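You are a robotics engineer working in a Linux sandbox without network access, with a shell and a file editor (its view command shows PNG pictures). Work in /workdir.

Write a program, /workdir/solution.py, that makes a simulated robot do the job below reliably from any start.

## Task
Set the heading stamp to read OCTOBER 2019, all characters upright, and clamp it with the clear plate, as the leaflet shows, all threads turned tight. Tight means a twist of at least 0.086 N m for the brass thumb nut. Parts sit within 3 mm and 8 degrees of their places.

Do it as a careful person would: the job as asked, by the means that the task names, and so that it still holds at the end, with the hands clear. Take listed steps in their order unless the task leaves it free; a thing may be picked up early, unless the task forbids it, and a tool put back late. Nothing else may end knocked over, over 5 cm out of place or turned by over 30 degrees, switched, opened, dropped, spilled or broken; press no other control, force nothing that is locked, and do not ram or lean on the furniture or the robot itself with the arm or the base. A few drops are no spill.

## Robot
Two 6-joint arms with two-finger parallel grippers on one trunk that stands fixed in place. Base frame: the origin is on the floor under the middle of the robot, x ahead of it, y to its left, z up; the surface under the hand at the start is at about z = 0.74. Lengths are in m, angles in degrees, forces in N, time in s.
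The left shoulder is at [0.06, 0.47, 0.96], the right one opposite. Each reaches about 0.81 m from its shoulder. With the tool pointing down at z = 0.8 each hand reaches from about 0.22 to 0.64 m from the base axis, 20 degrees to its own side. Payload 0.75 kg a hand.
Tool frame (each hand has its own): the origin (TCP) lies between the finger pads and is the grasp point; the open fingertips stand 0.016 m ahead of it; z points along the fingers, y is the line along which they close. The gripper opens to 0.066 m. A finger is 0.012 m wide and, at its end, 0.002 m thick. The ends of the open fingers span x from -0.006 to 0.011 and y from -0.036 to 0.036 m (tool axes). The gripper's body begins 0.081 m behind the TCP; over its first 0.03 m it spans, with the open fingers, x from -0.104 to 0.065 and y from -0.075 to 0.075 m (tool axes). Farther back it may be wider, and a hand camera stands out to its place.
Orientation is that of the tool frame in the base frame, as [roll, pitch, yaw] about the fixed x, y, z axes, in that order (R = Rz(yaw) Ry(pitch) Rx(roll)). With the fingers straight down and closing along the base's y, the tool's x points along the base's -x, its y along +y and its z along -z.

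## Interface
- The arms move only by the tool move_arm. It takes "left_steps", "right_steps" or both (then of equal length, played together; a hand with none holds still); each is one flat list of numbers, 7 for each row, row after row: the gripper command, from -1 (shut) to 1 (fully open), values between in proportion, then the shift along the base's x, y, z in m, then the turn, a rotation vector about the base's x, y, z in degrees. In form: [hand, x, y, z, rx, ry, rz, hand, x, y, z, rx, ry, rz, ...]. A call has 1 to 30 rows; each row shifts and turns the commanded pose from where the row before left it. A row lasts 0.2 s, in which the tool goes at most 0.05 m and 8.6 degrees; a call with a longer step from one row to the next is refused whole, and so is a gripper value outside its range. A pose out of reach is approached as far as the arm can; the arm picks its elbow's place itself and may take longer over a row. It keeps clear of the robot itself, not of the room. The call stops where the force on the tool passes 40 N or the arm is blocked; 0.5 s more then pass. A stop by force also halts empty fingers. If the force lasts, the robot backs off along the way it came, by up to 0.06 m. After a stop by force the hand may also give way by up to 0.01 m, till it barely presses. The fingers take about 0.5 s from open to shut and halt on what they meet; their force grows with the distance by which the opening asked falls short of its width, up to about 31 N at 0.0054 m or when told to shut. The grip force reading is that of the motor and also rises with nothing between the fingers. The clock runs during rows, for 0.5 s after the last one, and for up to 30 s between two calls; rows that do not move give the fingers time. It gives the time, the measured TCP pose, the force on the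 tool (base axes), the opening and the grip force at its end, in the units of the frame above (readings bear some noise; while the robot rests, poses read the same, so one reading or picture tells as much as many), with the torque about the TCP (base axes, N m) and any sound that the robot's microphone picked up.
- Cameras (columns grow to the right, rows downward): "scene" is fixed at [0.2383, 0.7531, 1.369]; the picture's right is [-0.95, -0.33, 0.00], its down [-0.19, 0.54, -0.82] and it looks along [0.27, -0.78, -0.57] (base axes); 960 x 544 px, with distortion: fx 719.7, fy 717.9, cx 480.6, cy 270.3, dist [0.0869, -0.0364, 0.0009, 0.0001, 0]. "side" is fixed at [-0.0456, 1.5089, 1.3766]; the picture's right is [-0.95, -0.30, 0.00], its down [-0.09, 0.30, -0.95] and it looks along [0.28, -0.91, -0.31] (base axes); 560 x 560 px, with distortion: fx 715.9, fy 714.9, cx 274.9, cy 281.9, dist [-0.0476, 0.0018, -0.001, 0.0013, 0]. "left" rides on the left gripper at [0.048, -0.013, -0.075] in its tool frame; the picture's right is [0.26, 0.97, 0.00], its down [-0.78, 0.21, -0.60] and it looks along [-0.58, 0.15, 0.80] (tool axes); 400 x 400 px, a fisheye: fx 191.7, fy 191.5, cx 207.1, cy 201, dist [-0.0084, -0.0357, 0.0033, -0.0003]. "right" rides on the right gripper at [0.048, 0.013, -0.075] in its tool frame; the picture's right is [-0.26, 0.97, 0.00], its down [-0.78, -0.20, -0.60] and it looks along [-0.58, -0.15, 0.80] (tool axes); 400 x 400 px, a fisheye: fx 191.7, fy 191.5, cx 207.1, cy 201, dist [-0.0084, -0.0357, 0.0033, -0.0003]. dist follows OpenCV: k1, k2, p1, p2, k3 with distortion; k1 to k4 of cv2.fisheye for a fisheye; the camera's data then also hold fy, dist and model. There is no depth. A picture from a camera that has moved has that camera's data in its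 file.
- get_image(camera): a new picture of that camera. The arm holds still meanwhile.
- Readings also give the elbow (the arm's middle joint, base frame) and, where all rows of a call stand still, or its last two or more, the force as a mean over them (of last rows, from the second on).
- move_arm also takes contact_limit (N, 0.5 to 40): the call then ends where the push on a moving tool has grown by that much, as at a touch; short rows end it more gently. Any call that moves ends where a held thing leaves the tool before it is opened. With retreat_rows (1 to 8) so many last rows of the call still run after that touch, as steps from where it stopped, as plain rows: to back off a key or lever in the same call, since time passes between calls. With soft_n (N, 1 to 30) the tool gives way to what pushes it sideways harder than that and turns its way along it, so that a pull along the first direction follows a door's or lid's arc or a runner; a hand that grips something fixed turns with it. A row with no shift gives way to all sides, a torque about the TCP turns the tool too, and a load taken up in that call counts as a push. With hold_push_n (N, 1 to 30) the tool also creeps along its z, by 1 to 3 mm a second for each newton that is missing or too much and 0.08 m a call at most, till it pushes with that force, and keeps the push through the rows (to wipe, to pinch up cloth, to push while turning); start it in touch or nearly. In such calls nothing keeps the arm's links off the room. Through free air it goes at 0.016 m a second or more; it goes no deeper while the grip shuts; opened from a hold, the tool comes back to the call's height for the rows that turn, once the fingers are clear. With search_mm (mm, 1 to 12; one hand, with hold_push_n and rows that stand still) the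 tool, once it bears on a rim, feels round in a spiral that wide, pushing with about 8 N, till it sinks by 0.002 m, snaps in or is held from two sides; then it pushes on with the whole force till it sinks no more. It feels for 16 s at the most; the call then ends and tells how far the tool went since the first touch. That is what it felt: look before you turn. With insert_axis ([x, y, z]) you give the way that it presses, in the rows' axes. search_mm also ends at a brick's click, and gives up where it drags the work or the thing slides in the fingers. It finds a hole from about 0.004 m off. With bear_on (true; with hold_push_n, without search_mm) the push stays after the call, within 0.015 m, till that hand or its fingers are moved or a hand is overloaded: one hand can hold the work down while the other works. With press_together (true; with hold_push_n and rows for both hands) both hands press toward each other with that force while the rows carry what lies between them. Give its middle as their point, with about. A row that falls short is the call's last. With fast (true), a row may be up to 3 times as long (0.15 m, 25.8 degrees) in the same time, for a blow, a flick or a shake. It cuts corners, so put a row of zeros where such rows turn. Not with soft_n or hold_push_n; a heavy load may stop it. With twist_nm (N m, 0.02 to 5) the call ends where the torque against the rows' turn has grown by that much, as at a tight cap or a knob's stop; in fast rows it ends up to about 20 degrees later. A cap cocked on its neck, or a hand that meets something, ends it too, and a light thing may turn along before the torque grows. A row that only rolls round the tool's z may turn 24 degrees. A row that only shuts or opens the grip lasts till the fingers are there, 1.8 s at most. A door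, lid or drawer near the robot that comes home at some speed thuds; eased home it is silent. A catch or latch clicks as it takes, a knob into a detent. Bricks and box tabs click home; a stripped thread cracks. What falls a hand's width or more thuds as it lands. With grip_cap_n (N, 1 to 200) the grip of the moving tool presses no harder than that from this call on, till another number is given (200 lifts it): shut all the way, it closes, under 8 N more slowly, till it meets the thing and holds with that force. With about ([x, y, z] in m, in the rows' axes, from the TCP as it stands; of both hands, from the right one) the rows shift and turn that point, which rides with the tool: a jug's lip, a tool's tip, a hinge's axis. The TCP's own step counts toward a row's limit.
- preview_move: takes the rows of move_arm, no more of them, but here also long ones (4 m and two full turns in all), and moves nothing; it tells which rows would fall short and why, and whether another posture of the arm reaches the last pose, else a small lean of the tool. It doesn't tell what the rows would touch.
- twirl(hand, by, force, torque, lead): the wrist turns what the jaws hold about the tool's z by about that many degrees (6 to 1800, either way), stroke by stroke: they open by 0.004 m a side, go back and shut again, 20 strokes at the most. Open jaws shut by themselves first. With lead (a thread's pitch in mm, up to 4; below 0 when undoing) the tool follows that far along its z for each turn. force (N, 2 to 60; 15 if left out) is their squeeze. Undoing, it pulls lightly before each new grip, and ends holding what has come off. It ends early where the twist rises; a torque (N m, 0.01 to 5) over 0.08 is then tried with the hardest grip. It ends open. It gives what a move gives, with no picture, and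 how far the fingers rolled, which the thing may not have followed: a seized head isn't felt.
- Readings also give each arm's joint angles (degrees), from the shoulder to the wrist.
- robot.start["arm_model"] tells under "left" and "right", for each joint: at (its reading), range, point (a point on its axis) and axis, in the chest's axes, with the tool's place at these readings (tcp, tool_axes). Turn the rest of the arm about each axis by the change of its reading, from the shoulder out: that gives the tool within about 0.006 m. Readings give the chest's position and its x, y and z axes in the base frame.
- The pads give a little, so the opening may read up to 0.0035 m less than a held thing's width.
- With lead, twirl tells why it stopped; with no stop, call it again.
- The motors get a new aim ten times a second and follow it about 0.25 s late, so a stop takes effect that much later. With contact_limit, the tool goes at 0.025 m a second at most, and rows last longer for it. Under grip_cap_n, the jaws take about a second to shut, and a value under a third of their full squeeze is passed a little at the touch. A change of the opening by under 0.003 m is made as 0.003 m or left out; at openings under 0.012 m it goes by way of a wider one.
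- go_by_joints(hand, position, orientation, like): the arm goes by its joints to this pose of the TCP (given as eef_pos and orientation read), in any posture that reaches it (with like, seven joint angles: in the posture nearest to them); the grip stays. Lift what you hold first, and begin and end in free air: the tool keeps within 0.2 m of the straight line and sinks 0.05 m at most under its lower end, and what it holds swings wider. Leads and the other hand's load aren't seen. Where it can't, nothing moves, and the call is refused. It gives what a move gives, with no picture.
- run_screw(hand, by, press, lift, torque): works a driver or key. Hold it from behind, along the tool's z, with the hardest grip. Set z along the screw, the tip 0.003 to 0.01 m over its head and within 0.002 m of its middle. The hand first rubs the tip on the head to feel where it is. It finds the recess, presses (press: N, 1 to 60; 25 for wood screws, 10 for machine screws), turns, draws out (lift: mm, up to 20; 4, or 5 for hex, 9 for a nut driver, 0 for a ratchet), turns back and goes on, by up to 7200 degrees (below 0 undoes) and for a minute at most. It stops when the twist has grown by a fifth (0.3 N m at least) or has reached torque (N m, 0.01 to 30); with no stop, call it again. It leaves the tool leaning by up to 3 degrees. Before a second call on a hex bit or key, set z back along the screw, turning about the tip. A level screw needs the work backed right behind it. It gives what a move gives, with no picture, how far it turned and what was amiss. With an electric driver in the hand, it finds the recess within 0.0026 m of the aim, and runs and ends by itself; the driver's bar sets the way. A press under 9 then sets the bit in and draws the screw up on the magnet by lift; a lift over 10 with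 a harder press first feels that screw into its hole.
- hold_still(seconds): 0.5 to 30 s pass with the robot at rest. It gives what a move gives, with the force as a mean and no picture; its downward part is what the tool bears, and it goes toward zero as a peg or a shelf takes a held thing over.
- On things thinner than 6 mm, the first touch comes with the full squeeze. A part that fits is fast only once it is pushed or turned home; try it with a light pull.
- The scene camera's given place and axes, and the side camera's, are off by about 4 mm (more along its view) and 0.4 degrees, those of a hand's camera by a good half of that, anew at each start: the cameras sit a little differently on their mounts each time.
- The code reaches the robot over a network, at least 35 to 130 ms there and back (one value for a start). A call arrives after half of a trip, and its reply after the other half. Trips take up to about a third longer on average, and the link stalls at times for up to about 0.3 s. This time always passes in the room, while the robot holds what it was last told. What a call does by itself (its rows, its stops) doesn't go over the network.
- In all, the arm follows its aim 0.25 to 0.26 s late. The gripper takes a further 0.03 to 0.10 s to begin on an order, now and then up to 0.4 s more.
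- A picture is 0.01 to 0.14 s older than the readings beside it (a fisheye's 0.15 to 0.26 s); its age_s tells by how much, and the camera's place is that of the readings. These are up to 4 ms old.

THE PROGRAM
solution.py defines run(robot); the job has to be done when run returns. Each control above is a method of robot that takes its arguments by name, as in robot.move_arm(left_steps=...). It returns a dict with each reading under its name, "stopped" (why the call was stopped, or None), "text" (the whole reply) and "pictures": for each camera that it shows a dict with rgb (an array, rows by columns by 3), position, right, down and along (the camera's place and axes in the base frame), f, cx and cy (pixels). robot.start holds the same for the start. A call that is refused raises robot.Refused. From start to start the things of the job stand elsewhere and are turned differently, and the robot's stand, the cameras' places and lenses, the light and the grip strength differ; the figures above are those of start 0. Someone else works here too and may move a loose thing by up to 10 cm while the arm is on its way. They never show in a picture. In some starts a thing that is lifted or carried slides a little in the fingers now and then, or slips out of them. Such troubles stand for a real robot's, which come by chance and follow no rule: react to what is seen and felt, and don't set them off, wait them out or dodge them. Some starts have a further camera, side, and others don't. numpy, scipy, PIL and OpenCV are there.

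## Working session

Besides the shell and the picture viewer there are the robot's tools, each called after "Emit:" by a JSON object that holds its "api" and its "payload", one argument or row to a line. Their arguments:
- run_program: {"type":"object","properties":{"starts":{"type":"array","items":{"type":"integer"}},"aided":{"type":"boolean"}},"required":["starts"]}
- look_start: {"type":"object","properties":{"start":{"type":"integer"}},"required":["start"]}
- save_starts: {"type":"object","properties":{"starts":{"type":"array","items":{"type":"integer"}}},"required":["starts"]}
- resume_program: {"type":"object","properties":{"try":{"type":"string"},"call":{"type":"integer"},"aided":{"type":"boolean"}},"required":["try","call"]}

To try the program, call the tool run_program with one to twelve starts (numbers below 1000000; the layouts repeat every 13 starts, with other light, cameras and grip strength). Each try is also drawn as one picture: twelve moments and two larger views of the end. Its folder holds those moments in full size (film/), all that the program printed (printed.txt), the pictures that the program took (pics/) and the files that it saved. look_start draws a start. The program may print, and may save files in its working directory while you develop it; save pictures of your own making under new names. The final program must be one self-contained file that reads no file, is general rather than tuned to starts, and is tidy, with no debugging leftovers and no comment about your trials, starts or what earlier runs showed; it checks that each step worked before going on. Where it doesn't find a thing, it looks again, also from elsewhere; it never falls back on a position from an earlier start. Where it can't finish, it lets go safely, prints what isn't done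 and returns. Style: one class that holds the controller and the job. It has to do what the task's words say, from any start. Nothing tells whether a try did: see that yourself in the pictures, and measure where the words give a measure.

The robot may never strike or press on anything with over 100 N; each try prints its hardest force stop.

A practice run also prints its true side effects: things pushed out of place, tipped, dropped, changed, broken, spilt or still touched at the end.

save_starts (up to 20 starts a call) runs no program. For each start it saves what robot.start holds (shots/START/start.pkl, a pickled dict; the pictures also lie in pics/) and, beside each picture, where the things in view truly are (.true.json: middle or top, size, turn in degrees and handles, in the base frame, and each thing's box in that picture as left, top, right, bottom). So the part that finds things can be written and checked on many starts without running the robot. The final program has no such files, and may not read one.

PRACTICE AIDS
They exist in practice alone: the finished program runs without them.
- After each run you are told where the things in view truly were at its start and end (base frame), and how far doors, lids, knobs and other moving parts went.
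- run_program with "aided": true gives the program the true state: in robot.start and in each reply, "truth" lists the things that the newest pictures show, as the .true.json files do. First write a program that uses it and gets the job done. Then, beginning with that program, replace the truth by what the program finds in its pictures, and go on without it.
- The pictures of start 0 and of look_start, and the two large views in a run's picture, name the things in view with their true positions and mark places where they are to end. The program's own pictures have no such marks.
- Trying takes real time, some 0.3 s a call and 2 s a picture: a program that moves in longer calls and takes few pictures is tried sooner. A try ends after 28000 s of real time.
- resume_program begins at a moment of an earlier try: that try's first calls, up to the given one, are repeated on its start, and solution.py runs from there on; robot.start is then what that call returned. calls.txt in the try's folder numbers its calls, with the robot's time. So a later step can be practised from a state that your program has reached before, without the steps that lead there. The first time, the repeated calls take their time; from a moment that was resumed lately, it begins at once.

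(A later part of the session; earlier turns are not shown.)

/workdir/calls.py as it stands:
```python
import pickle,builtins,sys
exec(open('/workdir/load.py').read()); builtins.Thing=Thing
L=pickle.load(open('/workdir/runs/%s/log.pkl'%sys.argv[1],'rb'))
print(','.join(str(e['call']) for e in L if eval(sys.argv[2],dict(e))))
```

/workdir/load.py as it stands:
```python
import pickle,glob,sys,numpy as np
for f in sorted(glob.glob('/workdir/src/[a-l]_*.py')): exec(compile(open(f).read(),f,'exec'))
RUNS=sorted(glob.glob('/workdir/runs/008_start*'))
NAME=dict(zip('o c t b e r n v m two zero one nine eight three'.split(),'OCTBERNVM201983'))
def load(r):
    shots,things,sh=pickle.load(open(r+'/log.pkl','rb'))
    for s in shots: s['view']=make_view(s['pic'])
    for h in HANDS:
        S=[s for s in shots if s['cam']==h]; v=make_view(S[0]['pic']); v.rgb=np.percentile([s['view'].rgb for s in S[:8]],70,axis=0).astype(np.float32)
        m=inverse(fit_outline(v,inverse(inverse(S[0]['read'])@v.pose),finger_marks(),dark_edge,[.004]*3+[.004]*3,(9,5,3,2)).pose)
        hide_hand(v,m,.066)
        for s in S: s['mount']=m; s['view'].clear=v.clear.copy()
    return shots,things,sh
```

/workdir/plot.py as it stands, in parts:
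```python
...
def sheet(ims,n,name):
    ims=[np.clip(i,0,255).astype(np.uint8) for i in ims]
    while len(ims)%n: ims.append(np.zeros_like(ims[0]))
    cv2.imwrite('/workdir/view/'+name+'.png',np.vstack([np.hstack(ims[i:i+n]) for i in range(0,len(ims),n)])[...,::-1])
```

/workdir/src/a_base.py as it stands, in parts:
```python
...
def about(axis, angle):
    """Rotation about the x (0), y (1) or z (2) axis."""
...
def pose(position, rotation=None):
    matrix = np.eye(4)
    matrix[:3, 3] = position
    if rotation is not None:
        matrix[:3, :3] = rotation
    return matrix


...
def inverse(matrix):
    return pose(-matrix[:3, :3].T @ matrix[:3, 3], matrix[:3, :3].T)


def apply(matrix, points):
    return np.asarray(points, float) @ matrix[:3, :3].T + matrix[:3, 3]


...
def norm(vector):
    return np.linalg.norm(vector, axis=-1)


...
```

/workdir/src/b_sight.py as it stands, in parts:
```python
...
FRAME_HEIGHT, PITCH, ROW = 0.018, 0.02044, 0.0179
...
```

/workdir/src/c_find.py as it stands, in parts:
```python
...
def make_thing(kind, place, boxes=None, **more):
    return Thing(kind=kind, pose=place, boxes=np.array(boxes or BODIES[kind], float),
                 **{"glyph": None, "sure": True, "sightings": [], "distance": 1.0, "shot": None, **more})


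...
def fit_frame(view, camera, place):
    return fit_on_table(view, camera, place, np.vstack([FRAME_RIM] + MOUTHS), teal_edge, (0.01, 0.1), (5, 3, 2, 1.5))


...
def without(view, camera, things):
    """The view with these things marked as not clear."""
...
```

Emit:
{"api": "run_program", "payload": {
  "starts": [0,1,3,4,5,7],
  "aided": true
}}

```text
start 0: the program ran to its end; ended at 767 s after 289 calls; force stops 0; side effects: none; picture: runs/028_start0/film.png
truly, at the start (base frame, m): stamp frame middle [0.324, -0.175, 0.765], turned -116.0 degrees; letter o peg middle [0.549, 0.023, 0.756], turned -18.0 degrees; letter c peg middle [0.443, 0.036, 0.756], turned 69.0 degrees; letter t peg middle [0.538, 0.298, 0.756], turned -125.0 degrees; letter o peg middle [0.417, 0.164, 0.756], turned -120.0 degrees; letter b peg middle [0.38, 0.113, 0.756], turned -128.0 degrees; letter e peg middle [0.665, 0.231, 0.756], turned 143.0 degrees; letter r peg middle [0.681, 0.324, 0.756], turned -52.0 degrees; figure two peg middle [0.519, -0.029, 0.756], turned -91.0 degrees; figure zero peg middle [0.453, -0.058, 0.756], turned 158.0 degrees; figure one peg middle [0.372, -0.342, 0.756], turned 42.0 degrees; figure nine peg middle [0.61, -0.235, 0.756], turned 119.0 degrees; clear clamp plate middle [0.607, -0.063, 0.753], turned 92.0 degrees; brass thumb nut middle [0.5, -0.173, 0.747], turned -3.0 degrees; brass thumb nut middle [0.691, -0.216, 0.747], turned 139.0 degrees; letter m peg middle [0.528, 0.103, 0.764], turned -90.0 degrees
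truly, at the end (base frame, m): stamp frame middle [0.324, -0.175, 0.765], turned -116.0 degrees; letter o peg middle [0.241, -0.215, 0.748], turned -52.0 degrees; letter c peg middle [0.443, 0.036, 0.756], turned 69.0 degrees; letter t peg middle [0.538, 0.298, 0.756], turned -125.0 degrees; letter o peg middle [0.217, -0.22, 0.757], turned 7.0 degrees; letter b peg middle [0.38, 0.113, 0.756], turned -128.0 degrees; letter e peg middle [0.665, 0.231, 0.756], turned 143.0 degrees; letter r peg middle [0.681, 0.324, 0.756], turned -52.0 degrees; figure two peg middle [0.519, -0.029, 0.756], turned -91.0 degrees; figure zero peg middle [0.453, -0.058, 0.756], turned 158.0 degrees; figure one peg middle [0.372, -0.342, 0.756], turned 42.0 degrees; figure nine peg middle [0.61, -0.235, 0.756], turned 119.0 degrees; clear clamp plate middle [0.607, -0.063, 0.753], turned 92.0 degrees; brass thumb nut middle [0.5, -0.173, 0.747], turned -3.0 degrees; brass thumb nut middle [0.691, -0.216, 0.747], turned 139.0 degrees; figure peg holder middle [0.53, -0.285, 0.749], turned -90.0 degrees

start 1: the program ran to its end; ended at 1088 s after 493 calls; force stops 0; side effects: none; picture: runs/028_start1/film.png
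truly, at the start (base frame, m): stamp frame middle [0.519, -0.138, 0.765], turned 6.0 degrees; letter o peg middle [0.382, -0.177, 0.756], turned 18.0 degrees; letter c peg middle [0.418, -0.004, 0.756], turned -104.0 degrees; letter t peg middle [0.488, -0.065, 0.756], turned -84.0 degrees; letter o peg middle [0.622, 0.04, 0.756], turned -2.0 degrees; letter b peg middle [0.363, -0.111, 0.756], turned -149.0 degrees; letter e peg middle [0.653, -0.124, 0.756], turned 41.0 degrees; letter r peg middle [0.631, 0.088, 0.756], turned -130.0 degrees; figure two peg middle [0.603, -0.392, 0.756], turned -31.0 degrees; figure zero peg middle [0.323, -0.392, 0.756], turned 148.0 degrees; figure one peg middle [0.535, -0.343, 0.756], turned -141.0 degrees; figure nine peg middle [0.294, -0.343, 0.748], turned 19.0 degrees; clear clamp plate middle [0.314, 0.108, 0.753], turned 97.0 degrees; brass thumb nut middle [0.536, -0.265, 0.747], turned -47.0 degrees; brass thumb nut middle [0.556, -0.452, 0.747], turned -44.0 degrees; figure three peg middle [0.392, -0.336, 0.764], turned 166.0 degrees
truly, at the end (base frame, m): stamp frame middle [0.441, -0.146, 0.765], turned 3.0 degrees; letter o peg middle [0.379, -0.131, 0.758], turned 3.0 degrees; letter c peg middle [0.4, -0.131, 0.758], turned 4.0 degrees; letter t peg middle [0.42, -0.13, 0.758], turned 4.0 degrees; letter o peg middle [0.441, -0.128, 0.758], turned 3.0 degrees; letter b peg middle [0.461, -0.127, 0.758], turned 3.0 degrees; letter e peg middle [0.482, -0.125, 0.758], turned 3.0 degrees; letter r peg middle [0.502, -0.124, 0.758], turned 3.0 degrees; figure two peg middle [0.412, -0.165, 0.758], turned 4.0 degrees; figure zero peg middle [0.433, -0.164, 0.758], turned 4.0 degrees; figure one peg middle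 [0.453, -0.163, 0.758], turned 3.0 degrees; figure nine peg middle [0.473, -0.162, 0.758], turned 3.0 degrees; clear clamp plate middle [0.442, -0.146, 0.788], turned -177.0 degrees; brass thumb nut middle [0.356, -0.151, 0.788], turned 14.0 degrees; brass thumb nut middle [0.526, -0.141, 0.788], turned 88.0 degrees; figure three peg middle [0.392, -0.336, 0.764], turned 166.0 degrees

start 3: the program ran to its end; ended at 1312 s after 555 calls; force stops 0; side effects: none; picture: runs/028_start3/film.png
truly, at the start (base frame, m): stamp frame middle [0.368, -0.105, 0.765], turned 172.0 degrees; letter o peg middle [0.363, 0.151, 0.756], turned -128.0 degrees; letter c peg middle [0.575, 0.335, 0.756], turned -6.0 degrees; letter t peg middle [0.324, 0.062, 0.756], turned 154.0 degrees; letter o peg middle [0.478, 0.067, 0.756], turned 63.0 degrees; letter b peg middle [0.661, 0.248, 0.756], turned -125.0 degrees; letter e peg middle [0.512, 0.334, 0.756], turned 9.0 degrees; letter r peg middle [0.431, 0.046, 0.756], turned 59.0 degrees; figure two peg middle [0.315, -0.191, 0.756], turned -169.0 degrees; figure zero peg middle [0.511, -0.35, 0.756], turned -129.0 degrees; figure one peg middle [0.568, -0.365, 0.756], turned 104.0 degrees; figure nine peg middle [0.588, -0.242, 0.756], turned 122.0 degrees; clear clamp plate middle [0.579, -0.017, 0.753], turned 75.0 degrees; brass thumb nut middle [0.593, -0.176, 0.747], turned 21.0 degrees; brass thumb nut middle [0.676, -0.334, 0.747], turned 14.0 degrees; letter m peg middle [0.478, 0.153, 0.764], turned -90.0 degrees
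truly, at the end (base frame, m): stamp frame middle [0.367, -0.106, 0.765], turned 167.0 degrees; letter o peg middle [0.363, -0.123, 0.758], turned 167.0 degrees; letter c peg middle [0.403, -0.132, 0.758], turned 167.0 degrees; letter t peg middle [0.383, -0.127, 0.758], turned 167.0 degrees; letter o peg middle [0.423, -0.137, 0.758], turned 167.0 degrees; letter b peg middle [0.343, -0.118, 0.758], turned 167.0 degrees; letter e peg middle [0.323, -0.114, 0.758], turned 167.0 degrees; letter r peg middle [0.303, -0.109, 0.758], turned 167.0 degrees; figure two peg middle [0.402, -0.096, 0.758], turned 167.0 degrees; figure zero peg middle [0.382, -0.091, 0.758], turned 167.0 degrees; figure one peg middle [0.362, -0.086, 0.758], turned 167.0 degrees; figure nine peg middle [0.342, -0.082, 0.758], turned 167.0 degrees; clear clamp plate middle [0.367, -0.105, 0.788], turned -13.0 degrees; brass thumb nut middle [0.45, -0.125, 0.788], turned 68.0 degrees; brass thumb nut middle [0.285, -0.086, 0.788], turned 138.0 degrees; figure three peg middle [0.501, -0.277, 0.764], turned -180.0 degrees

start 4: the program ran to its end; ended at 371 s after 175 calls; force stops 0; side effects: none; picture: runs/028_start4/film.png
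truly, at the start (base frame, m): stamp frame middle [0.414, -0.106, 0.765], turned 51.0 degrees; letter o peg middle [0.397, 0.044, 0.756], turned 121.0 degrees; letter c peg middle [0.538, -0.048, 0.756], turned -67.0 degrees; letter t peg middle [0.554, 0.269, 0.756], turned 157.0 degrees; letter o peg middle [0.426, 0.2, 0.756], turned -175.0 degrees; letter b peg middle [0.65, 0.029, 0.756], turned 149.0 degrees; letter e peg middle [0.617, 0.072, 0.756], turned -4.0 degrees; letter r peg middle [0.559, -0.09, 0.756], turned -156.0 degrees; figure two peg middle [0.399, -0.393, 0.748], turned 78.0 degrees; figure zero peg middle [0.6, -0.381, 0.756], turned -56.0 degrees; figure one peg middle [0.388, -0.32, 0.756], turned -133.0 degrees; figure nine peg middle [0.467, -0.276, 0.756], turned 69.0 degrees; clear clamp plate middle [0.623, -0.146, 0.753], turned -95.0 degrees; brass thumb nut middle [0.542, -0.2, 0.747], turned 32.0 degrees; brass thumb nut middle [0.342, -0.279, 0.747], turned -73.0 degrees; letter m peg middle [0.478, 0.053, 0.764], turned -90.0 degrees
truly, at the end (base frame, m): stamp frame middle [0.392, -0.127, 0.765], turned 51.0 degrees; letter o peg middle [0.338, -0.164, 0.758], turned 50.0 degrees; letter c peg middle [0.352, -0.148, 0.758], turned 51.0 degrees; letter t peg middle [0.364, -0.132, 0.758], turned 51.0 degrees; letter o peg middle [0.379, -0.116, 0.758], turned 51.0 degrees; letter b peg middle [0.65, 0.029, 0.756], turned 149.0 degrees; letter e peg middle [0.617, 0.072, 0.756], turned -4.0 degrees; letter r peg middle [0.559, -0.09, 0.756], turned -156.0 degrees; figure two peg middle [0.399, -0.393, 0.748], turned 78.0 degrees; figure zero peg middle [0.6, -0.381, 0.756], turned -56.0 degrees; figure one peg middle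 [0.388, -0.32, 0.756], turned -133.0 degrees; figure nine peg middle [0.467, -0.276, 0.756], turned 69.0 degrees; clear clamp plate middle [0.623, -0.146, 0.753], turned -95.0 degrees; brass thumb nut middle [0.542, -0.2, 0.747], turned 32.0 degrees; brass thumb nut middle [0.342, -0.279, 0.747], turned -73.0 degrees; letter m peg middle [0.478, 0.053, 0.764], turned -90.0 degrees

start 5: the program ran to its end; ended at 1033 s after 459 calls; force stops 0; side effects: none; picture: runs/028_start5/film.png
truly, at the start (base frame, m): stamp frame middle [0.482, -0.125, 0.765], turned -90.0 degrees; letter o peg middle [0.428, 0.092, 0.756], turned -137.0 degrees; letter c peg middle [0.695, 0.189, 0.756], turned -159.0 degrees; letter t peg middle [0.361, -0.31, 0.756], turned 146.0 degrees; letter o peg middle [0.647, -0.184, 0.756], turned -86.0 degrees; letter b peg middle [0.591, -0.106, 0.756], turned -72.0 degrees; letter e peg middle [0.431, 0.234, 0.756], turned -11.0 degrees; letter r peg middle [0.567, -0.044, 0.756], turned -80.0 degrees; figure two peg middle [0.613, -0.461, 0.756], turned 42.0 degrees; figure zero peg middle [0.665, -0.253, 0.756], turned -117.0 degrees; figure one peg middle [0.407, -0.443, 0.756], turned -44.0 degrees; figure nine peg middle [0.393, -0.407, 0.756], turned -176.0 degrees; clear clamp plate middle [0.358, -0.131, 0.753], turned -71.0 degrees; brass thumb nut middle [0.553, -0.154, 0.747], turned 150.0 degrees; brass thumb nut middle [0.623, -0.309, 0.747], turned 146.0 degrees; letter m peg middle [0.478, 0.053, 0.764], turned -90.0 degrees
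truly, at the end (base frame, m): stamp frame middle [0.457, -0.137, 0.765], turned -77.0 degrees; letter o peg middle [0.474, -0.134, 0.758], turned -77.0 degrees; letter c peg middle [0.466, -0.093, 0.758], turned -78.0 degrees; letter t peg middle [0.47, -0.114, 0.758], turned -78.0 degrees; letter o peg middle [0.462, -0.074, 0.758], turned -77.0 degrees; letter b peg middle [0.479, -0.154, 0.758], turned -77.0 degrees; letter e peg middle [0.483, -0.173, 0.758], turned -77.0 degrees; letter r peg middle [0.488, -0.193, 0.758], turned -78.0 degrees; figure two peg middle [0.433, -0.112, 0.758], turned -78.0 degrees; figure zero peg middle [0.438, -0.132, 0.758], turned -78.0 degrees; figure one peg middle [0.442, -0.151, 0.758], turned -78.0 degrees; figure nine peg middle [0.447, -0.171, 0.759], turned -77.0 degrees; clear clamp plate middle [0.458, -0.138, 0.788], turned -78.0 degrees; brass thumb nut middle [0.439, -0.054, 0.789], turned -36.0 degrees; brass thumb nut middle [0.476, -0.22, 0.787], turned 36.0 degrees; figure three peg middle [0.501, -0.377, 0.764], turned -180.0 degrees

start 7: the program ran to its end; ended at 1098 s after 495 calls; force stops 0; side effects: none; picture: runs/028_start7/film.png
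truly, at the start (base frame, m): stamp frame middle [0.505, -0.109, 0.765], turned -92.0 degrees; letter o peg middle [0.672, -0.074, 0.756], turned 75.0 degrees; letter c peg middle [0.397, -0.128, 0.756], turned -133.0 degrees; letter t peg middle [0.677, -0.168, 0.756], turned 61.0 degrees; letter o peg middle [0.359, 0.279, 0.756], turned -86.0 degrees; letter b peg middle [0.423, -0.084, 0.756], turned 54.0 degrees; letter e peg middle [0.388, 0.103, 0.756], turned -93.0 degrees; letter r peg middle [0.397, 0.003, 0.756], turned -174.0 degrees; figure two peg middle [0.326, -0.146, 0.756], turned -60.0 degrees; figure zero peg middle [0.413, -0.223, 0.756], turned 66.0 degrees; figure one peg middle [0.572, -0.362, 0.756], turned -46.0 degrees; figure nine peg middle [0.545, -0.495, 0.756], turned -97.0 degrees; clear clamp plate middle [0.595, -0.12, 0.753], turned -90.0 degrees; brass thumb nut middle [0.631, -0.302, 0.747], turned -10.0 degrees; brass thumb nut middle [0.619, -0.45, 0.747], turned -70.0 degrees; letter m peg middle [0.478, 0.053, 0.764], turned -90.0 degrees
truly, at the end (base frame, m): stamp frame middle [0.472, -0.126, 0.765], turned -67.0 degrees; letter o peg middle [0.489, -0.119, 0.758], turned -67.0 degrees; letter c peg middle [0.473, -0.081, 0.758], turned -67.0 degrees; letter t peg middle [0.481, -0.099, 0.758], turned -67.0 degrees; letter o peg middle [0.465, -0.062, 0.758], turned -67.0 degrees; letter b peg middle [0.497, -0.137, 0.758], turned -67.0 degrees; letter e peg middle [0.505, -0.156, 0.758], turned -67.0 degrees; letter r peg middle [0.513, -0.175, 0.758], turned -67.0 degrees; figure two peg middle [0.444, -0.105, 0.758], turned -67.0 degrees; figure zero peg middle [0.452, -0.123, 0.758], turned -67.0 degrees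; figure one peg middle [0.46, -0.142, 0.758], turned -67.0 degrees; figure nine peg middle [0.468, -0.161, 0.758], turned -67.0 degrees; clear clamp plate middle [0.473, -0.125, 0.788], turned -67.0 degrees; brass thumb nut middle [0.439, -0.048, 0.788], turned 154.0 degrees; brass thumb nut middle [0.506, -0.204, 0.788], turned -3.0 degrees; figure three peg middle [0.501, -0.377, 0.764], turned -180.0 degrees
```

```bash
cd /workdir; sed 's/  */ /g; s/\[ /[/g; s/ \]/]/g' runs/028_start0/log.txt | cut -c1-150 | tail -n +2 | head -48; echo; sed 's/  */ /g; s/\[ /[/g; s/ \]/]/g' runs/028_start4/log.txt | cut -c1-150 | tail -22
```

```text
[62] rack 0.560 0.151 90 | rack 0.521 -0.288 90 | leaflet 0.759 -0.087 -3 | N 0.609 0.103 -89 | V 0.567 0.166 0 | 2 0.516 -0.029 -92 | O 0.546 0.023 -
[62] peg 0 O 87.7
[68] descended [-0.6 0.2 0.2]
[69] took left peg O width 0.0149 lean 30 room 0.018
[72] set down [0.4 -0.06] [-0.6 0.1 -1.2]
[78] descended [0.3 -0.1 0.1]
[79] took left peg O width 0.0149 lean 0 room 0.03
[82] set down [0.32 -0.04] [-0.4 -0.6 0.1]
[89] descended [-0.6 0.3 0.3]
[90] took right peg O width 0.0149 lean 0 room 0.019
[95] frame [9.9 0.2] 179.85
[100] frame [-0. -0.] -0.15
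[104] peck 0 1 [5.1 -0.6 16.9] [-5.8, -5.3, 32.1]
[105] search [5.3 0.1 16.8] 17 
[112] frame [-0.1 -0.] 0.15
[116] peck 0 1 [4. -0.3 15.4] [-5.3, -5.9, 29.5]
[117] search [3.9 0.4 15.3] 17 
[124] frame [0.1 0.2] -0.07
[128] peck 0 1 [3.3 0.4 13.1] [-3.7, -3.6, 24.2]
[129] search [3. 0.4 13.2] 17 
[136] frame [0. -0.1] 0.11
[140] peck 0 0 [2.4 -0.4 11.8] [-1.8, -1.3, 19.6]
[141] search [2.5 -0.5 11.7] 17 
[141] SETBACK the peg won't go into its pocket
[148] set down [0.22 -0.22] [-0.5 -0.4 -1.1]
[160] descended [-0. -0.4 0.3]
[161] took right peg O width 0.0149 lean 0 room 0.026
[166] frame [-0. -0.] -0.04
[170] peck 0 1 [4. -0.3 17.2] [-6.6, -6.9, 32.4]
[171] search [3.7 -0.2 17.2] 17 
[178] frame [-0.1 0.2] -0.08
[182] peck 0 1 [4.8 -0.1 15.6] [-4.7, -4.4, 30.5]
[183] search [4.4 -0.2 15.6] 17 
[190] frame [-0.3 -0.1] 0.01
[194] peck 0 1 [3.9 -0.2 14.3] [-2.8, -2.4, 23.6]
[195] search [3.8 0.2 14.] 17 
[202] frame [0.1 -0.1] -0.02
[206] peck 0 1 [2.9 0.1 12.7] [-1.4, -1.5, 21.3]
[207] search [2.8 -0.4 11.4] 17 
[207] SETBACK the peg won't go into its pocket
[213] set down [0.22 -0.22] [-1.1 -0.7 -2.3]
[238] SETBACK the peg isn't where it was
[255] SETBACK the peg isn't where it was
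[272] SETBACK the peg isn't where it was
[289] SETBACK the peg isn't where it was

[151] descended [-0.7 1.2 1.2]
[152] took right peg T width 0.0148 lean 0 room 0.03
[155] frame [0.2 0.3] 0.19
[156] peck 2 0 [0.6 0.4 15.3] [-3.1, -2.8, 18.5]
[157] search [-0.6 0.3 2.5] 7 it sank and bears again, or is held from two sides; the commanded pose is now the measured one
[160] frame [-0.7 0.4] -0.06
[160] peg 3 O 344.1
[166] descended [1.7 0.5 0.8]
[167] took right peg O width 0.015 lean 0 room 0.03
[170] frame [0.1 -0.4] -0.02
[170] frame [0.5 -0.5] 0.03
[171] peck 3 0 [-0.6 -0.6 7.3] [1.7, 1.1, 4.7]
[175] frame [-0.5 0.5] -0.2
[175] peg 4 B 370.5
[175] SETBACK no way to take the peg is free
[175] SETBACK no way to take the peg is free
[175] SETBACK no way to take the peg is free
[175] SETBACK no way to take the peg is free
[175] SETBACK no way to take the peg is free
[175] SETBACK no way to take the peg is free
[175] SETBACK no way to take the peg is free
[175] SETBACK no way to take the peg is free
```

```bash
cd /workdir && sed 's/  */ /g; s/\[ /[/g; s/ \]/]/g' runs/028_start1/log.txt | sed -n '/took . * plate\|took .* plate/,$p' | grep -v "\] frame" | cut -c1-170 | head -80
```

```text
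[326] took left plate None width 0.0148 lean 0 room 0.03
[329] set down [0.38 0.] [-0.7 -0.1 0.]
[336] descended [-0.6 -0.2 -0.1]
[337] took right plate None width 0.0148 lean 0 room 0.03
[341] plate peck 0 [[86.5, 0.8, 47.3], [-83.5, 1.0, 46.6]] [-2.2, -2.3, 9.1]
[342] plate search [[86.1, 0.8, 33.7], [-83.9, 2.2, 32.7]] it sank and bears again, or is held from two sides; the commanded pose is now the measured one
[345] sits plate [-1.3 -0.] 0.52 0.97 [[0.34, -0.22, -0.3], [0.26, -0.24, -0.13]]
[351] descended [-0.1 1.7 0.9]
[352] slide right 0 [-0.088 0. 0.] 0 0.0052 0.647
[353] slid [-0.078 -0.008 0.001] [17.0, 7.8, -5.1] 0.0052
[361] descended [-0.7 -0.8 -1.3]
[362] took right nut None width 0.0175 lean 0 room 0.03
[366] nut peck [0.5 0.1 -1.5] [-0.3, -1.1, 10.8]
[367] nut roll [-0.1 0.7 -2.5] [0.0, -2.3, 6.6] None
[370] stray [-1.2 0.7 -1.4]
[372] stroke 559 0.0175 -0.08 0.4 None None
[375] stray [0.1 0.3 -0.2]
[377] stroke 839 0.018 -0.1 0.5 None None
[380] stray [0.4 0.6 0.6]
[382] stroke 1118 0.0175 -0.06 0.6 None None
[385] stray [-0.1 1.2 1.2]
[387] stroke 1398 0.0175 -0.02 0.5 None None
[390] stray [-0.2 1.4 1.3]
[392] stroke 1677 0.0178 -0.02 0.7 None None
[395] stray [-0.1 1.3 1.8]
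[397] stroke 1956 0.018 -0.06 0.6 None None
[400] stray [0.1 1.3 2.2]
[402] stroke 2051 0.0175 -0.04 0.7 None None
[407] descended [0.4 -0.7 0.7]
[408] took right nut None width 0.0176 lean 0 room 0.03
[417] nut peck [1.1 -0.4 -1.5] [-1.0, -1.6, 6.9]
[418] nut roll [0.2 1.2 -2.5] [-14.6, -10.3, 5.3] None
[421] stray [0.6 1.9 3.5]
[424] sits nut [0.5 -0.2] 0.71 1.0 [[0.44, -0.61, -0.16], [0.38, -0.82, -0.19]]
[425] descended [-0.1 0.7 0.3]
[428] stroke 559 0.0176 0.01 0.4 None None
[431] stray [-0.5 0.5 -1.8]
[433] stroke 839 0.0178 0.04 0.6 None None
[436] stray [-0.3 1.1 -1.1]
[438] stroke 1118 0.0178 0.05 0.6 None None
[441] stray [-0.9 2.1 1.3]
[443] stroke 1398 0.0175 0.02 0.3 None None
[446] stray [0.2 2.6 3.9]
[449] sits nut [0.3 -0.] 0.68 1.0 [[0.45, -0.55, -0.05], [0.39, -0.86, -0.24]]
[450] descended [-0.3 0.6 1.3]
[453] stroke 1677 0.0176 0.05 0.4 None None
[456] stray [1. 1.1 3.9]
[459] sits nut [0.2 -0.2] 0.69 1.0 [[0.46, -0.56, -0.06], [0.39, -0.85, -0.21]]
[460] descended [-0.1 0.4 -0.3]
[463] stroke 1957 0.018 -0.02 0.2 None None
[466] stray [0.5 1.9 2.1]
[468] stroke 2051 0.0176 0.04 0.9 None None
[471] stray [1.4 1.1 3.1]
[474] sits nut [0.2 -0.2] 0.7 1.0 [[0.46, -0.57, -0.09], [0.4, -0.84, -0.2]]
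[475] descended [0. -0.4 1.3]
[478] stroke 2214 0.0175 -0.06 0.0 stopped in row 15 (right hand): the torque grew by the amount asked; the commanded pose is now the measured one None
[479] stray [169.7 9.4 0.9]
[484] sits nut [-0.2 -0.5] 0.68 1.0 [[-0.05, -0.48, -0.43], [0.34, -1.0, -0.84]]
[485] descended [-0.7 -0.3 -0.8]
[488] stroke 2273 0.0178 -0.14 0.0 stopped in row 20 (right hand): the torque grew by the amount asked; the commanded pose is now the measured one None
```

```bash
cd /workdir && python3 calls.py 028_start0 "85<call<101"; python3 show.py 028_start0 $(python3 calls.py 028_start0 "91<call<101") 1 "(0,0,400,400)"
```

```text
88,93,95,98,100
```

View /workdir/view/a.png

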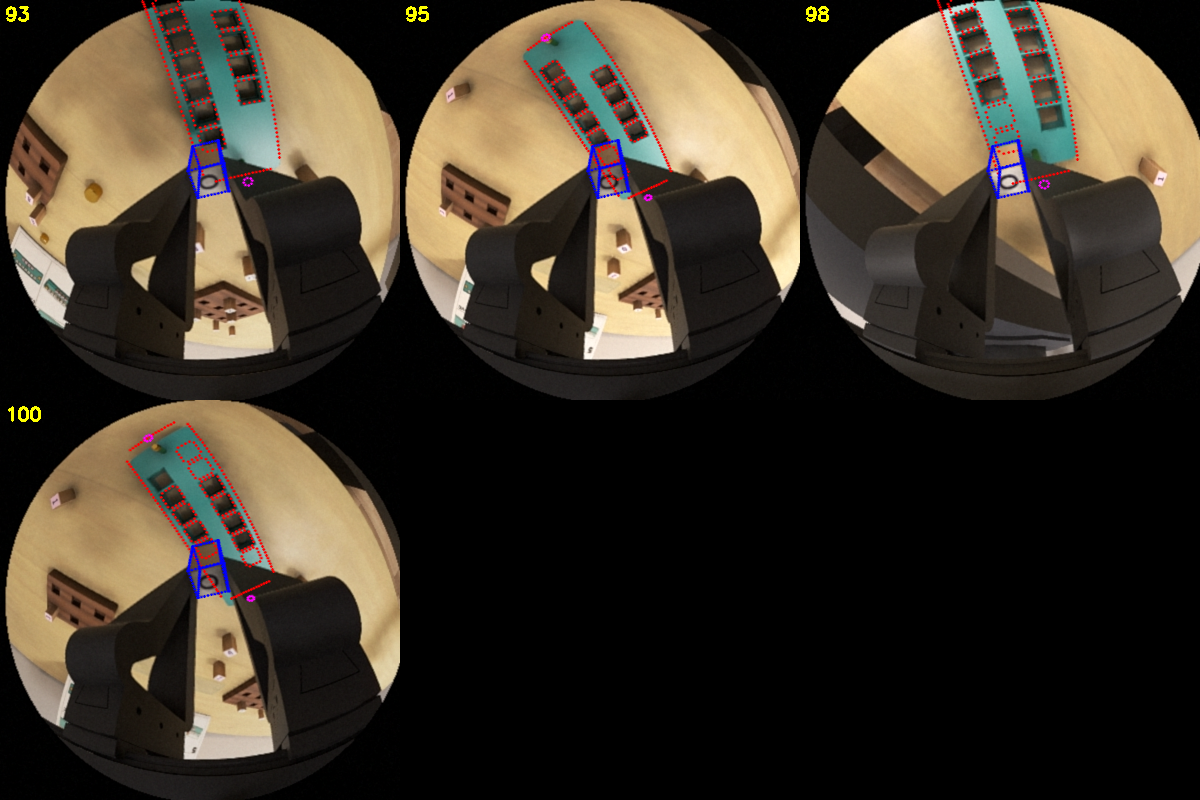

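```bash
cd /workdir && cat > t19.py <<'P'
import pickle,builtins,sys,glob
exec(open('/workdir/load.py').read()); builtins.Thing=Thing
np.set_printoptions(suppress=True,linewidth=200)
def prep(e):
    v=e['view']; v.rgb=np.float32(v.rgb); cam=e['tool']@e['mount']
    pegs=[make_thing('peg',P) for k,g,P,b in e['things'] if g]
    held=[make_thing(e['held'],e['tool']@inverse(e['grip']))] if e['held'] and e['held']!='plate' else []
    return without(v,cam,pegs+held),cam
if __name__=='__main__':
  L=pickle.load(open('runs/028_start0/log.pkl','rb'))
  F=[P for e in L if e['call']==93 for k,g,P,b in e['things'] if k=='frame'][0]
  for e in L:
    if e['call'] in (93,95,98,100):
        w,cam=prep(e); out=[]
        for turn,sh in ((0,0),(0,PITCH),(0,-PITCH),(np.pi,.01),(np.pi,-.01)):
            G=F@pose([sh,0,0],about(2,turn)); f=fit_frame(w,cam,G); d=inverse(G)@f.pose
            out.append((f.hits,round(float(f.score),2),(d[:2,3]*1e3).round(1)))
        print(e['call'],out)
        if e['call'] in(93,95):
            f=fit_frame(w,cam,F); im=cv2.resize(w.rgb,None,fx=3,fy=3,interpolation=cv2.INTER_CUBIC)
            for p in f.edges: cv2.circle(im,tuple(np.int32((p+.5)*3)),2,(255,0,0),-1)
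            globals().setdefault('ims',[]).append(im[:600,350:900])
  from plot import sheet; sheet(ims,2,'a')
P
python3 t19.py | sed 's/array//g; s/  */ /g; s/[()]//g'
```

```text
93 [136, 0.6, [-0.3, -0.1], 122, 0.58, [-0.3, -0.1], 122, 0.54, [-0.4, -0.2], 126, 0.57, [0.1, 0.1], 124, 0.53, [0.6, 0.2]]
95 [200, 0.87, [-0.2, 0.2], 168, 0.66, [-0.3, 0.1], 146, 0.71, [-0.4, 0.3], 170, 0.64, [ 0.1, -0.2], 151, 0.67, [ 0.6, -0.2]]
98 [120, 0.56, [-1. , -0.4], 122, 0.52, [-1.1, -0.3], 98, 0.52, [-1. , -0.4], 111, 0.51, [0.9, 0.3], 87, 0.42, [1.2, 0.2]]
100 [181, 0.85, [-0.2, 0.3], 159, 0.66, [-0.3, 0.2], 130, 0.71, [-0.3, 0.4], 154, 0.63, [ 0.1, -0.2], 136, 0.67, [ 0.6, -0.3]]
```

View /workdir/view/a.png

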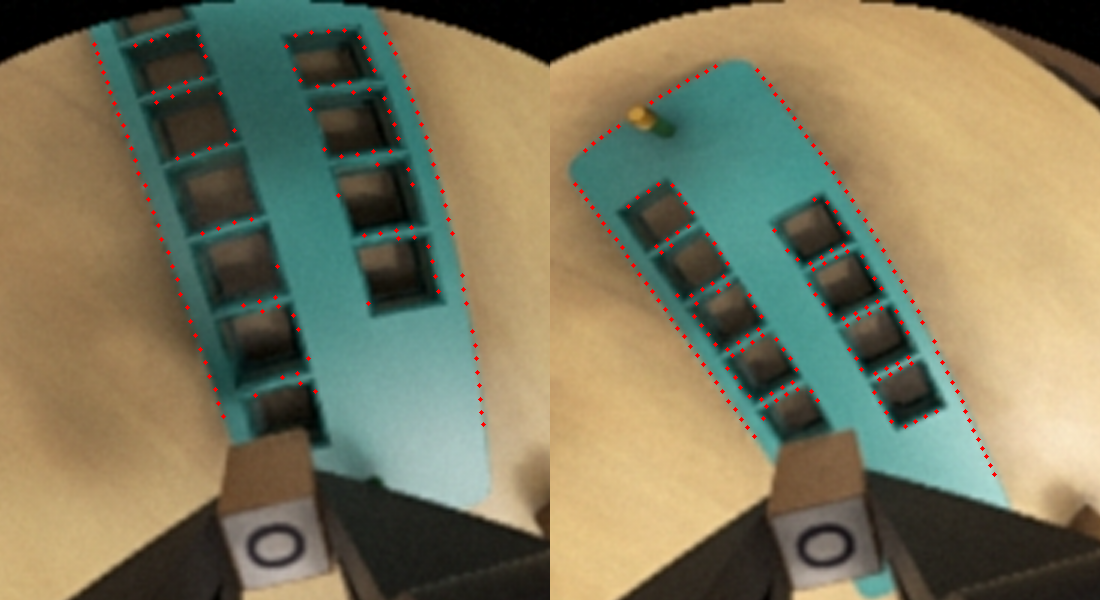

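```bash
cd /workdir && cat > t17.py <<'P'
import pickle,builtins,sys,glob
exec(open('/workdir/load.py').read()); builtins.Thing=Thing
for r in sorted(glob.glob('runs/%s*'%sys.argv[1])):
    out=[]; D=[]
    for e in pickle.load(open(r+'/log.pkl','rb')):
        if e['held'] and e['truth']:
            P=e['tool']@inverse(e['grip']); c=apply(P,[0,0,{'peg':-.0165,'nut':-.007,'plate':-.013}[e['held']]])
            t=min(e['truth'],key=lambda t:norm(np.array(t['centre'])-c)); d=(np.array(t['centre'])-c)*1e3
            D.append((e['call'],e['glyph'] or e['held'],d,t['tilt']))
    if D:
        m=np.median([d[2] for d in D],0)
        print(r,m.round(1),len(D),' | '.join('%d%s %.0f,%.0f,%.0f t%d'%(c,g,*(d-m),t) for c,g,d,t in D if norm(d-m)>float(sys.argv[2]) or t>4))
P
python3 t17.py 028 2.2; for r in 1 3 5 7; do echo $r $(grep -c "   peck" runs/028_start$r/log.txt) $(grep -c "   search" runs/028_start$r/log.txt) $(grep -c "plate peck" runs/028_start$r/log.txt) $(grep -c "plate search" runs/028_start$r/log.txt) $(grep -c "nut peck" runs/028_start$r/log.txt) $(grep -c "sits nut" runs/028_start$r/log.txt); grep -E "SETB|torque grew|no sync|nut roll|slid" runs/028_start$r/log.txt | cut -c1-75; done
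```

```text
runs/028_start0 [ 1.5 -1.4  2.4] 26 93O 1,1,-3 t1 | 95O 1,1,-2 t0 | 98O 1,1,-3 t0 | 100O 0,2,-2 t0 | 103O 1,1,-2 t0 | 110O 0,-0,0 t5 | 112O 1,2,-0 t5 | 115O 1,-0,-0 t5 | 122O -1,-1,3 t14 | 124O 2,3,2 t14 | 127O 0,-0,2 t13 | 134O -1,-1,5 t25 | 136O 2,3,4 t25 | 139O -0,-1,4 t25 | 164O 1,1,-2 t0 | 166O -0,1,-2 t0 | 169O -0,1,-2 t0 | 188O -1,-1,2 t12 | 190O -1,-1,2 t12 | 193O -1,-1,1 t12 | 200O -1,-1,4 t21 | 202O -2,-1,4 t21 | 205O -1,-1,4 t21
runs/028_start1 [-3.9  0.4 -0.4] 20 141O -0,-0,-0 t5 | 413nut 1,2,-2 t1 | 416nut -2,0,-1 t1
runs/028_start3 [-0.6 -3.2 -0.4] 31 106O -1,0,2 t0 | 113O -2,0,3 t1 | 115O 0,-1,4 t1 | 118O -1,-0,3 t1 | 244B -1,0,3 t1 | 246B 0,-0,3 t0 | 249B -1,0,2 t0 | 3290 -1,0,3 t1 | 3441 -1,0,3 t1 | 3599 -0,0,3 t0
runs/028_start4 [-2.4 -1.9 -1.5] 4 
runs/028_start5 [-6.   2.8  0. ] 20 105O 0,1,-0 t9 | 172O 1,1,-0 t8
runs/028_start7 [2.8 1.5 0.2] 24 130O 0,-0,-0 t8 | 187T 0,0,-3 t1
1 11 6 1 1 2 5
[62] SETBACK there is no room to draw the frame nearer
[62] SETBACK there is no room to draw the frame nearer
[80] SETBACK things have moved around the peg
[352]    slide right 0 [-0.088  0.     0.   ] 0 0.0052 0.647
[353]    slid [-0.078 -0.008  0.001] [17.0, 7.8, -5.1] 0.0052
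[367]    nut roll [-0.1  0.7 -2.5] [0.0, -2.3, 6.6] None
[418]    nut roll [ 0.2  1.2 -2.5] [-14.6, -10.3, 5.3] None
[478]    stroke 2214 0.0175 -0.06 0.0 stopped in row 15 (right hand): the t
[488]    stroke 2273 0.0178 -0.14 0.0 stopped in row 20 (right hand): the t
3 14 11 1 0 2 6
[410]    nut roll [ 2.  -1.4 -4.5] [3.0, 2.0, 4.3] None
[474] SETBACK things have moved around the nut
[484]    nut roll [ 0.7 -1.  -3.6] [-3.4, -8.2, 3.7] None
5 11 3 1 0 2 2
[67]    slide right 0 [-0.025 -0.026  0.   ] 10 0.0052 0.606
[68]    slid [-0.038 -0.022 -0.004] [15.8, 18.7, -7.9] 0.0052
[351]    nut roll [-1.2 -0.7 -3.9] [5.1, 4.6, 7.2] None
[394]    nut roll [ 0.5  0.7 -3.4] [-8.3, -5.8, 4.3] None
[439]    stroke 2395 0.0173 -0.08 0.0 stopped in row 7 (right hand): the to
[454]    stroke 1825 0.0177 -0.11 0.0 stopped in row 8 (right hand): the to
7 11 8 1 0 2 4
[70]    slide right 0 [-0.045 -0.046  0.   ] 15 0.0053 0.631
[71]    slid [-0.036 -0.035 -0.007] [-2.1, -1.7, 0.8] 0.0
[73] SETBACK the right arm has stopped: stopped in row 13 (right hand): the
[73] SETBACK there is no room to draw the frame nearer
[112] SETBACK the frame has moved out of reach
[351]    slide right 0 [-0.023 -0.023  0.   ] 10 0.0053 0.601
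[352]    slid [-0.035 -0.015 -0.   ] [12.8, 20.5, -4.9] 0.0053
[366]    nut roll [-1.  -0.4 -3.9] [-14.2, -14.2, 1.7] None
[430]    nut roll [ 0.  -0.3 -3.9] [-1.3, -0.5, 3.8] None
[480]    stroke 2303 0.0175 -0.24 0.0 stopped in row 17 (right hand): the t
[490]    stroke 2085 0.0175 -0.15 0.0 stopped in row 4 (right hand): the to
```

```bash
cd /workdir && f(){ sed 's/  */ /g; s/\[ /[/g; s/ \]/]/g; s/; the commanded.*//; s/it sank and bears.*/sank/' runs/028_start$1/log.txt; }; for r in 1 3 7; do f $r | grep -E " peck [0-9]+ [0-9]+ | search " | grep -v plate | cut -c1-70 | paste -sd' ' | sed 's/\[[0-9]*\] peck/\npeck/g; s/\[[0-9]*\] search/ >/g'; done; f 5 | sed -n '/nut peck/,$p' | grep -v " frame\| stray\|descended" | cut -c1-110; f 3 | tail -14 | cut -c1-120;  f 7 | sed -n 2,14p | cut -c1-220
```

```text
peck 0 0 [-0.3 0.4 7.2] [0.4, 1.2, 4.0] 
peck 1 0 [0.7 -0.5 8.4] [-6.4, -5.4, 4.4] 
peck 2 4 [0.1 -0.2 7.2] [-2.0, -1.8, 4.1] 
peck 3 0 [0.2 0. 9.] [2.5, 2.1, 4.1] 
peck 4 8 [1.9 0.9 17.1] [-9.0, -6.5, 12.0]  > [1.6 -0.1 4.2] 8 sank 
peck 5 20 [2.1 1.1 13.7] [-13.2, -8.9, 13.9]  > [2.1 0.5 0.8] 8 sank 
peck 6 16 [1.7 0.7 12.9] [-6.2, -4.3, 10.0]  > [1.2 0.4 0.9] 5 sank 
peck 7 0 [0.9 0.3 16.2] [0.1, -0.1, 17.0]  > [-0.7 -0.4 3.6] 8 sank 
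peck 8 1 [1.7 1.3 14.9] [-2.4, -2.7, 15.2]  > [0. -0.4 2.] 8 sank 
peck 9 0 [1.3 1. 15.3] [-3.1, -3.0, 13.1]  > [0.6 -0.4 3.] 8 sank 
peck 10 4 [-0.5 0.1 6.6] [-1.0, -1.6, 3.4]

peck 0 0 [-0.6 -0.6 15.2] [-1.3, -2.1, 16.0]  > [-1.1 -0. 12.2] 17  
peck 0 0 [-0.4 -1.5 12.9] [-1.7, -2.3, 13.9]  > [-0.8 -1. 11.3] 17  
peck 0 0 [0.1 -0.7 11.6] [0.9, 0.5, 10.0]  > [-0.9 0.3 -1.2] 7 sank 
peck 1 0 [0.5 -0.4 15.1] [-2.8, -2.6, 17.3]  > [0.6 0.8 2.3] 7 sank 
peck 2 0 [-0.6 -1.4 15.2] [-2.3, -3.4, 17.4]  > [1. 0.6 1.4] 11 sank 
peck 3 0 [0.6 -1.8 15.] [-0.7, -1.5, 17.0]  > [0.7 -0.8 2.] 4 sank 
peck 4 0 [-0.9 -1. 13.5] [-1.2, -2.9, 17.3]  > [-1. -0.1 12.] 17  
peck 4 0 [-0.8 -0.7 12.2] [-1.6, -3.0, 14.3]  > [-0.4 -0.2 -0.3] 7 sank 
peck 5 0 [-0.6 0.1 6.3] [1.2, 0.8, 4.9] 
peck 6 0 [-0.7 0.8 7.9] [-0.5, -3.5, 3.4] 
peck 7 0 [0.2 0.5 10.1] [3.3, 2.5, 5.5]  > [-0.6 0.2 1.4] 18  
peck 8 0 [-0.1 -1.4 12.7] [1.1, -0.9, 13.3]  > [3.6 0.7 5.5] 12 sank 
peck 9 0 [0.9 -1.7 8.2] [1.6, 2.6, 4.0] 
peck 10 0 [-0.6 -0.4 11.] [-1.7, -2.2, 13.7]  > [-0.3 -0.4 -1.] 5 sank

peck 0 8 [-0.8 0.3 13.8] [-12.2, -11.2, 9.9]  > [-0.7 -0.3 1.4] 6 sank 
peck 1 0 [-0.2 1.3 14.3] [-3.3, -3.1, 13.4]  > [-0.4 0.6 1.6] 5 sank 
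peck 2 0 [-1.8 0.9 16.4] [-0.6, -1.7, 12.3]  > [-0.7 0.5 3.6] 8 sank 
peck 3 0 [1.2 0.9 14.1] [6.9, 5.7, 13.0]  > [0.6 -0.2 1.7] 4 sank 
peck 4 0 [0.1 0.2 6.8] [1.9, 1.2, 3.9] 
peck 5 0 [-0.1 1.6 13.9] [0.0, -0.7, 13.3]  > [1.2 1. 1.5] 7 sank 
peck 6 0 [1.2 -0.4 7.6] [-0.1, -1.1, 3.5] 
peck 7 0 [-1.2 1.7 14.7] [4.5, 4.0, 15.3]  > [0.6 0.2 1.4] 7 sank 
peck 8 0 [0.4 -0. 7.7] [2.8, 1.7, 4.2] 
peck 9 0 [-1.2 0.8 16.] [-1.0, -0.9, 13.7]  > [-0.1 0.4 3.1] 8 sank 
peck 10 0 [0.2 0.5 13.6] [-2.1, -1.8, 13.3]  > [0.1 0.7 1.4] 2 sank
[350] nut peck [0.1 0.4 -2.7] [3.6, 2.5, 5.5]
[351] nut roll [-1.2 -0.7 -3.9] [5.1, 4.6, 7.2] None
[356] stroke 559 0.0179 0.0 0.3 None None
[361] stroke 839 0.0173 0.03 0.0 None None
[367] sits nut [0.5 -0.3] 0.7 1.0 [[0.21, -0.58, -0.52], [0.33, -0.81, -0.62]]
[371] stroke 1119 0.0173 0.0 0.4 None None
[376] stroke 1398 0.0175 0.01 0.3 None None
[381] stroke 1461 0.0 -0.07 0.0 stopped in row 6 (right hand): the held thing left the tool
[389] took right nut None width 0.0179 lean 0 room 0.026
[393] nut peck [0.3 0.8 -2.8] [3.8, 1.0, 7.6]
[394] nut roll [0.5 0.7 -3.4] [-8.3, -5.8, 4.3] None
[399] stroke 560 0.0179 -0.04 0.0 None None
[404] stroke 839 0.0179 0.01 0.4 None None
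[409] stroke 1119 0.0174 0.08 0.2 None None
[414] stroke 1399 0.0175 -0.02 -0.1 None None
[419] stroke 1678 0.0179 0.1 0.2 None None
[424] stroke 1958 0.0179 -0.03 0.0 None None
[429] stroke 2052 0.0174 -0.02 -0.1 None None
[434] stroke 2332 0.0178 0.0 -0.3 None None
[439] stroke 2395 0.0173 -0.08 0.0 stopped in row 7 (right hand): the torque grew by the amount asked
[445] sits nut [-0.2 -0.1] 0.69 1.0 [[0.19, -0.54, -0.4], [0.35, -0.82, -0.64]]
[449] stroke 1740 0.0173 0.13 1.4 None None
[454] stroke 1825 0.0177 -0.11 0.0 stopped in row 8 (right hand): the torque grew by the amount asked
[522] stray [-0.6 1.3 0.9]
[524] stroke 2051 0.018 -0.03 0.8 None None
[527] stray [0. 1.1 1.9]
[529] stroke 2281 0.0 0.04 0.0 stopped in row 20 (right hand): the held thing left the tool
[530] stray [-179.1 36.6 1.5]
[536] frame [-2.1 -2.7] -2.19
[536] sits nut [0.6 -0.4] 0.69 1.0 [[0.47, -0.65, -0.1], [0.44, -0.92, -0.46]]
[537] descended [-1.4 0.2 2.2]
[540] stroke 2331 0.018 0.06 0.6 None None
[543] stray [-1.5 2.1 2.4]
[546] frame [-0.4 0.8] -0.46
[546] sits nut [0.7 -0.] 0.65 0.99 [[0.46, -0.59, -0.12], [0.43, -0.93, -0.52]]
[547] descended [-0.4 -0.9 1.9]
[550] stroke 2373 0.0 0.02 0.0 stopped in row 4 (right hand): the held thing left the tool
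[62] rack 0.526 0.096 120 | rack 0.475 -0.335 90 | leaflet 0.716 -0.104 -3 | N 0.560 0.052 -90 | M 0.480 0.052 -90 | V 0.517 0.115 -0 | 8 0.498 -0.295 -90 | 1 0.569 -0.364 -46 | O 0.670 -0.076 76 | 3 0.498 -0.379 179 | R
[65] frame [-0.4 0.] -0.11
[66] descended [-1.1 1.1 2.7]
[69] descended [-0.3 0. -2.5]
[70] slide right 0 [-0.045 -0.046 0.] 15 0.0053 0.631
[71] slid [-0.036 -0.035 -0.007] [-2.1, -1.7, 0.8] 0.0
[71] frame [32.2 -6.9] 17.57
[73] SETBACK the right arm has stopped: stopped in row 13 (right hand): the held thing left the tool
[73] SETBACK there is no room to draw the frame nearer
[73] peg 0 O 130.7
[81] descended [-0.8 -0.7 -0.3]
[82] took right peg O width 0.0149 lean 50 room 0.007
[86] set down [0.36 -0.08] [-1.4 -0.4 0.2]
```

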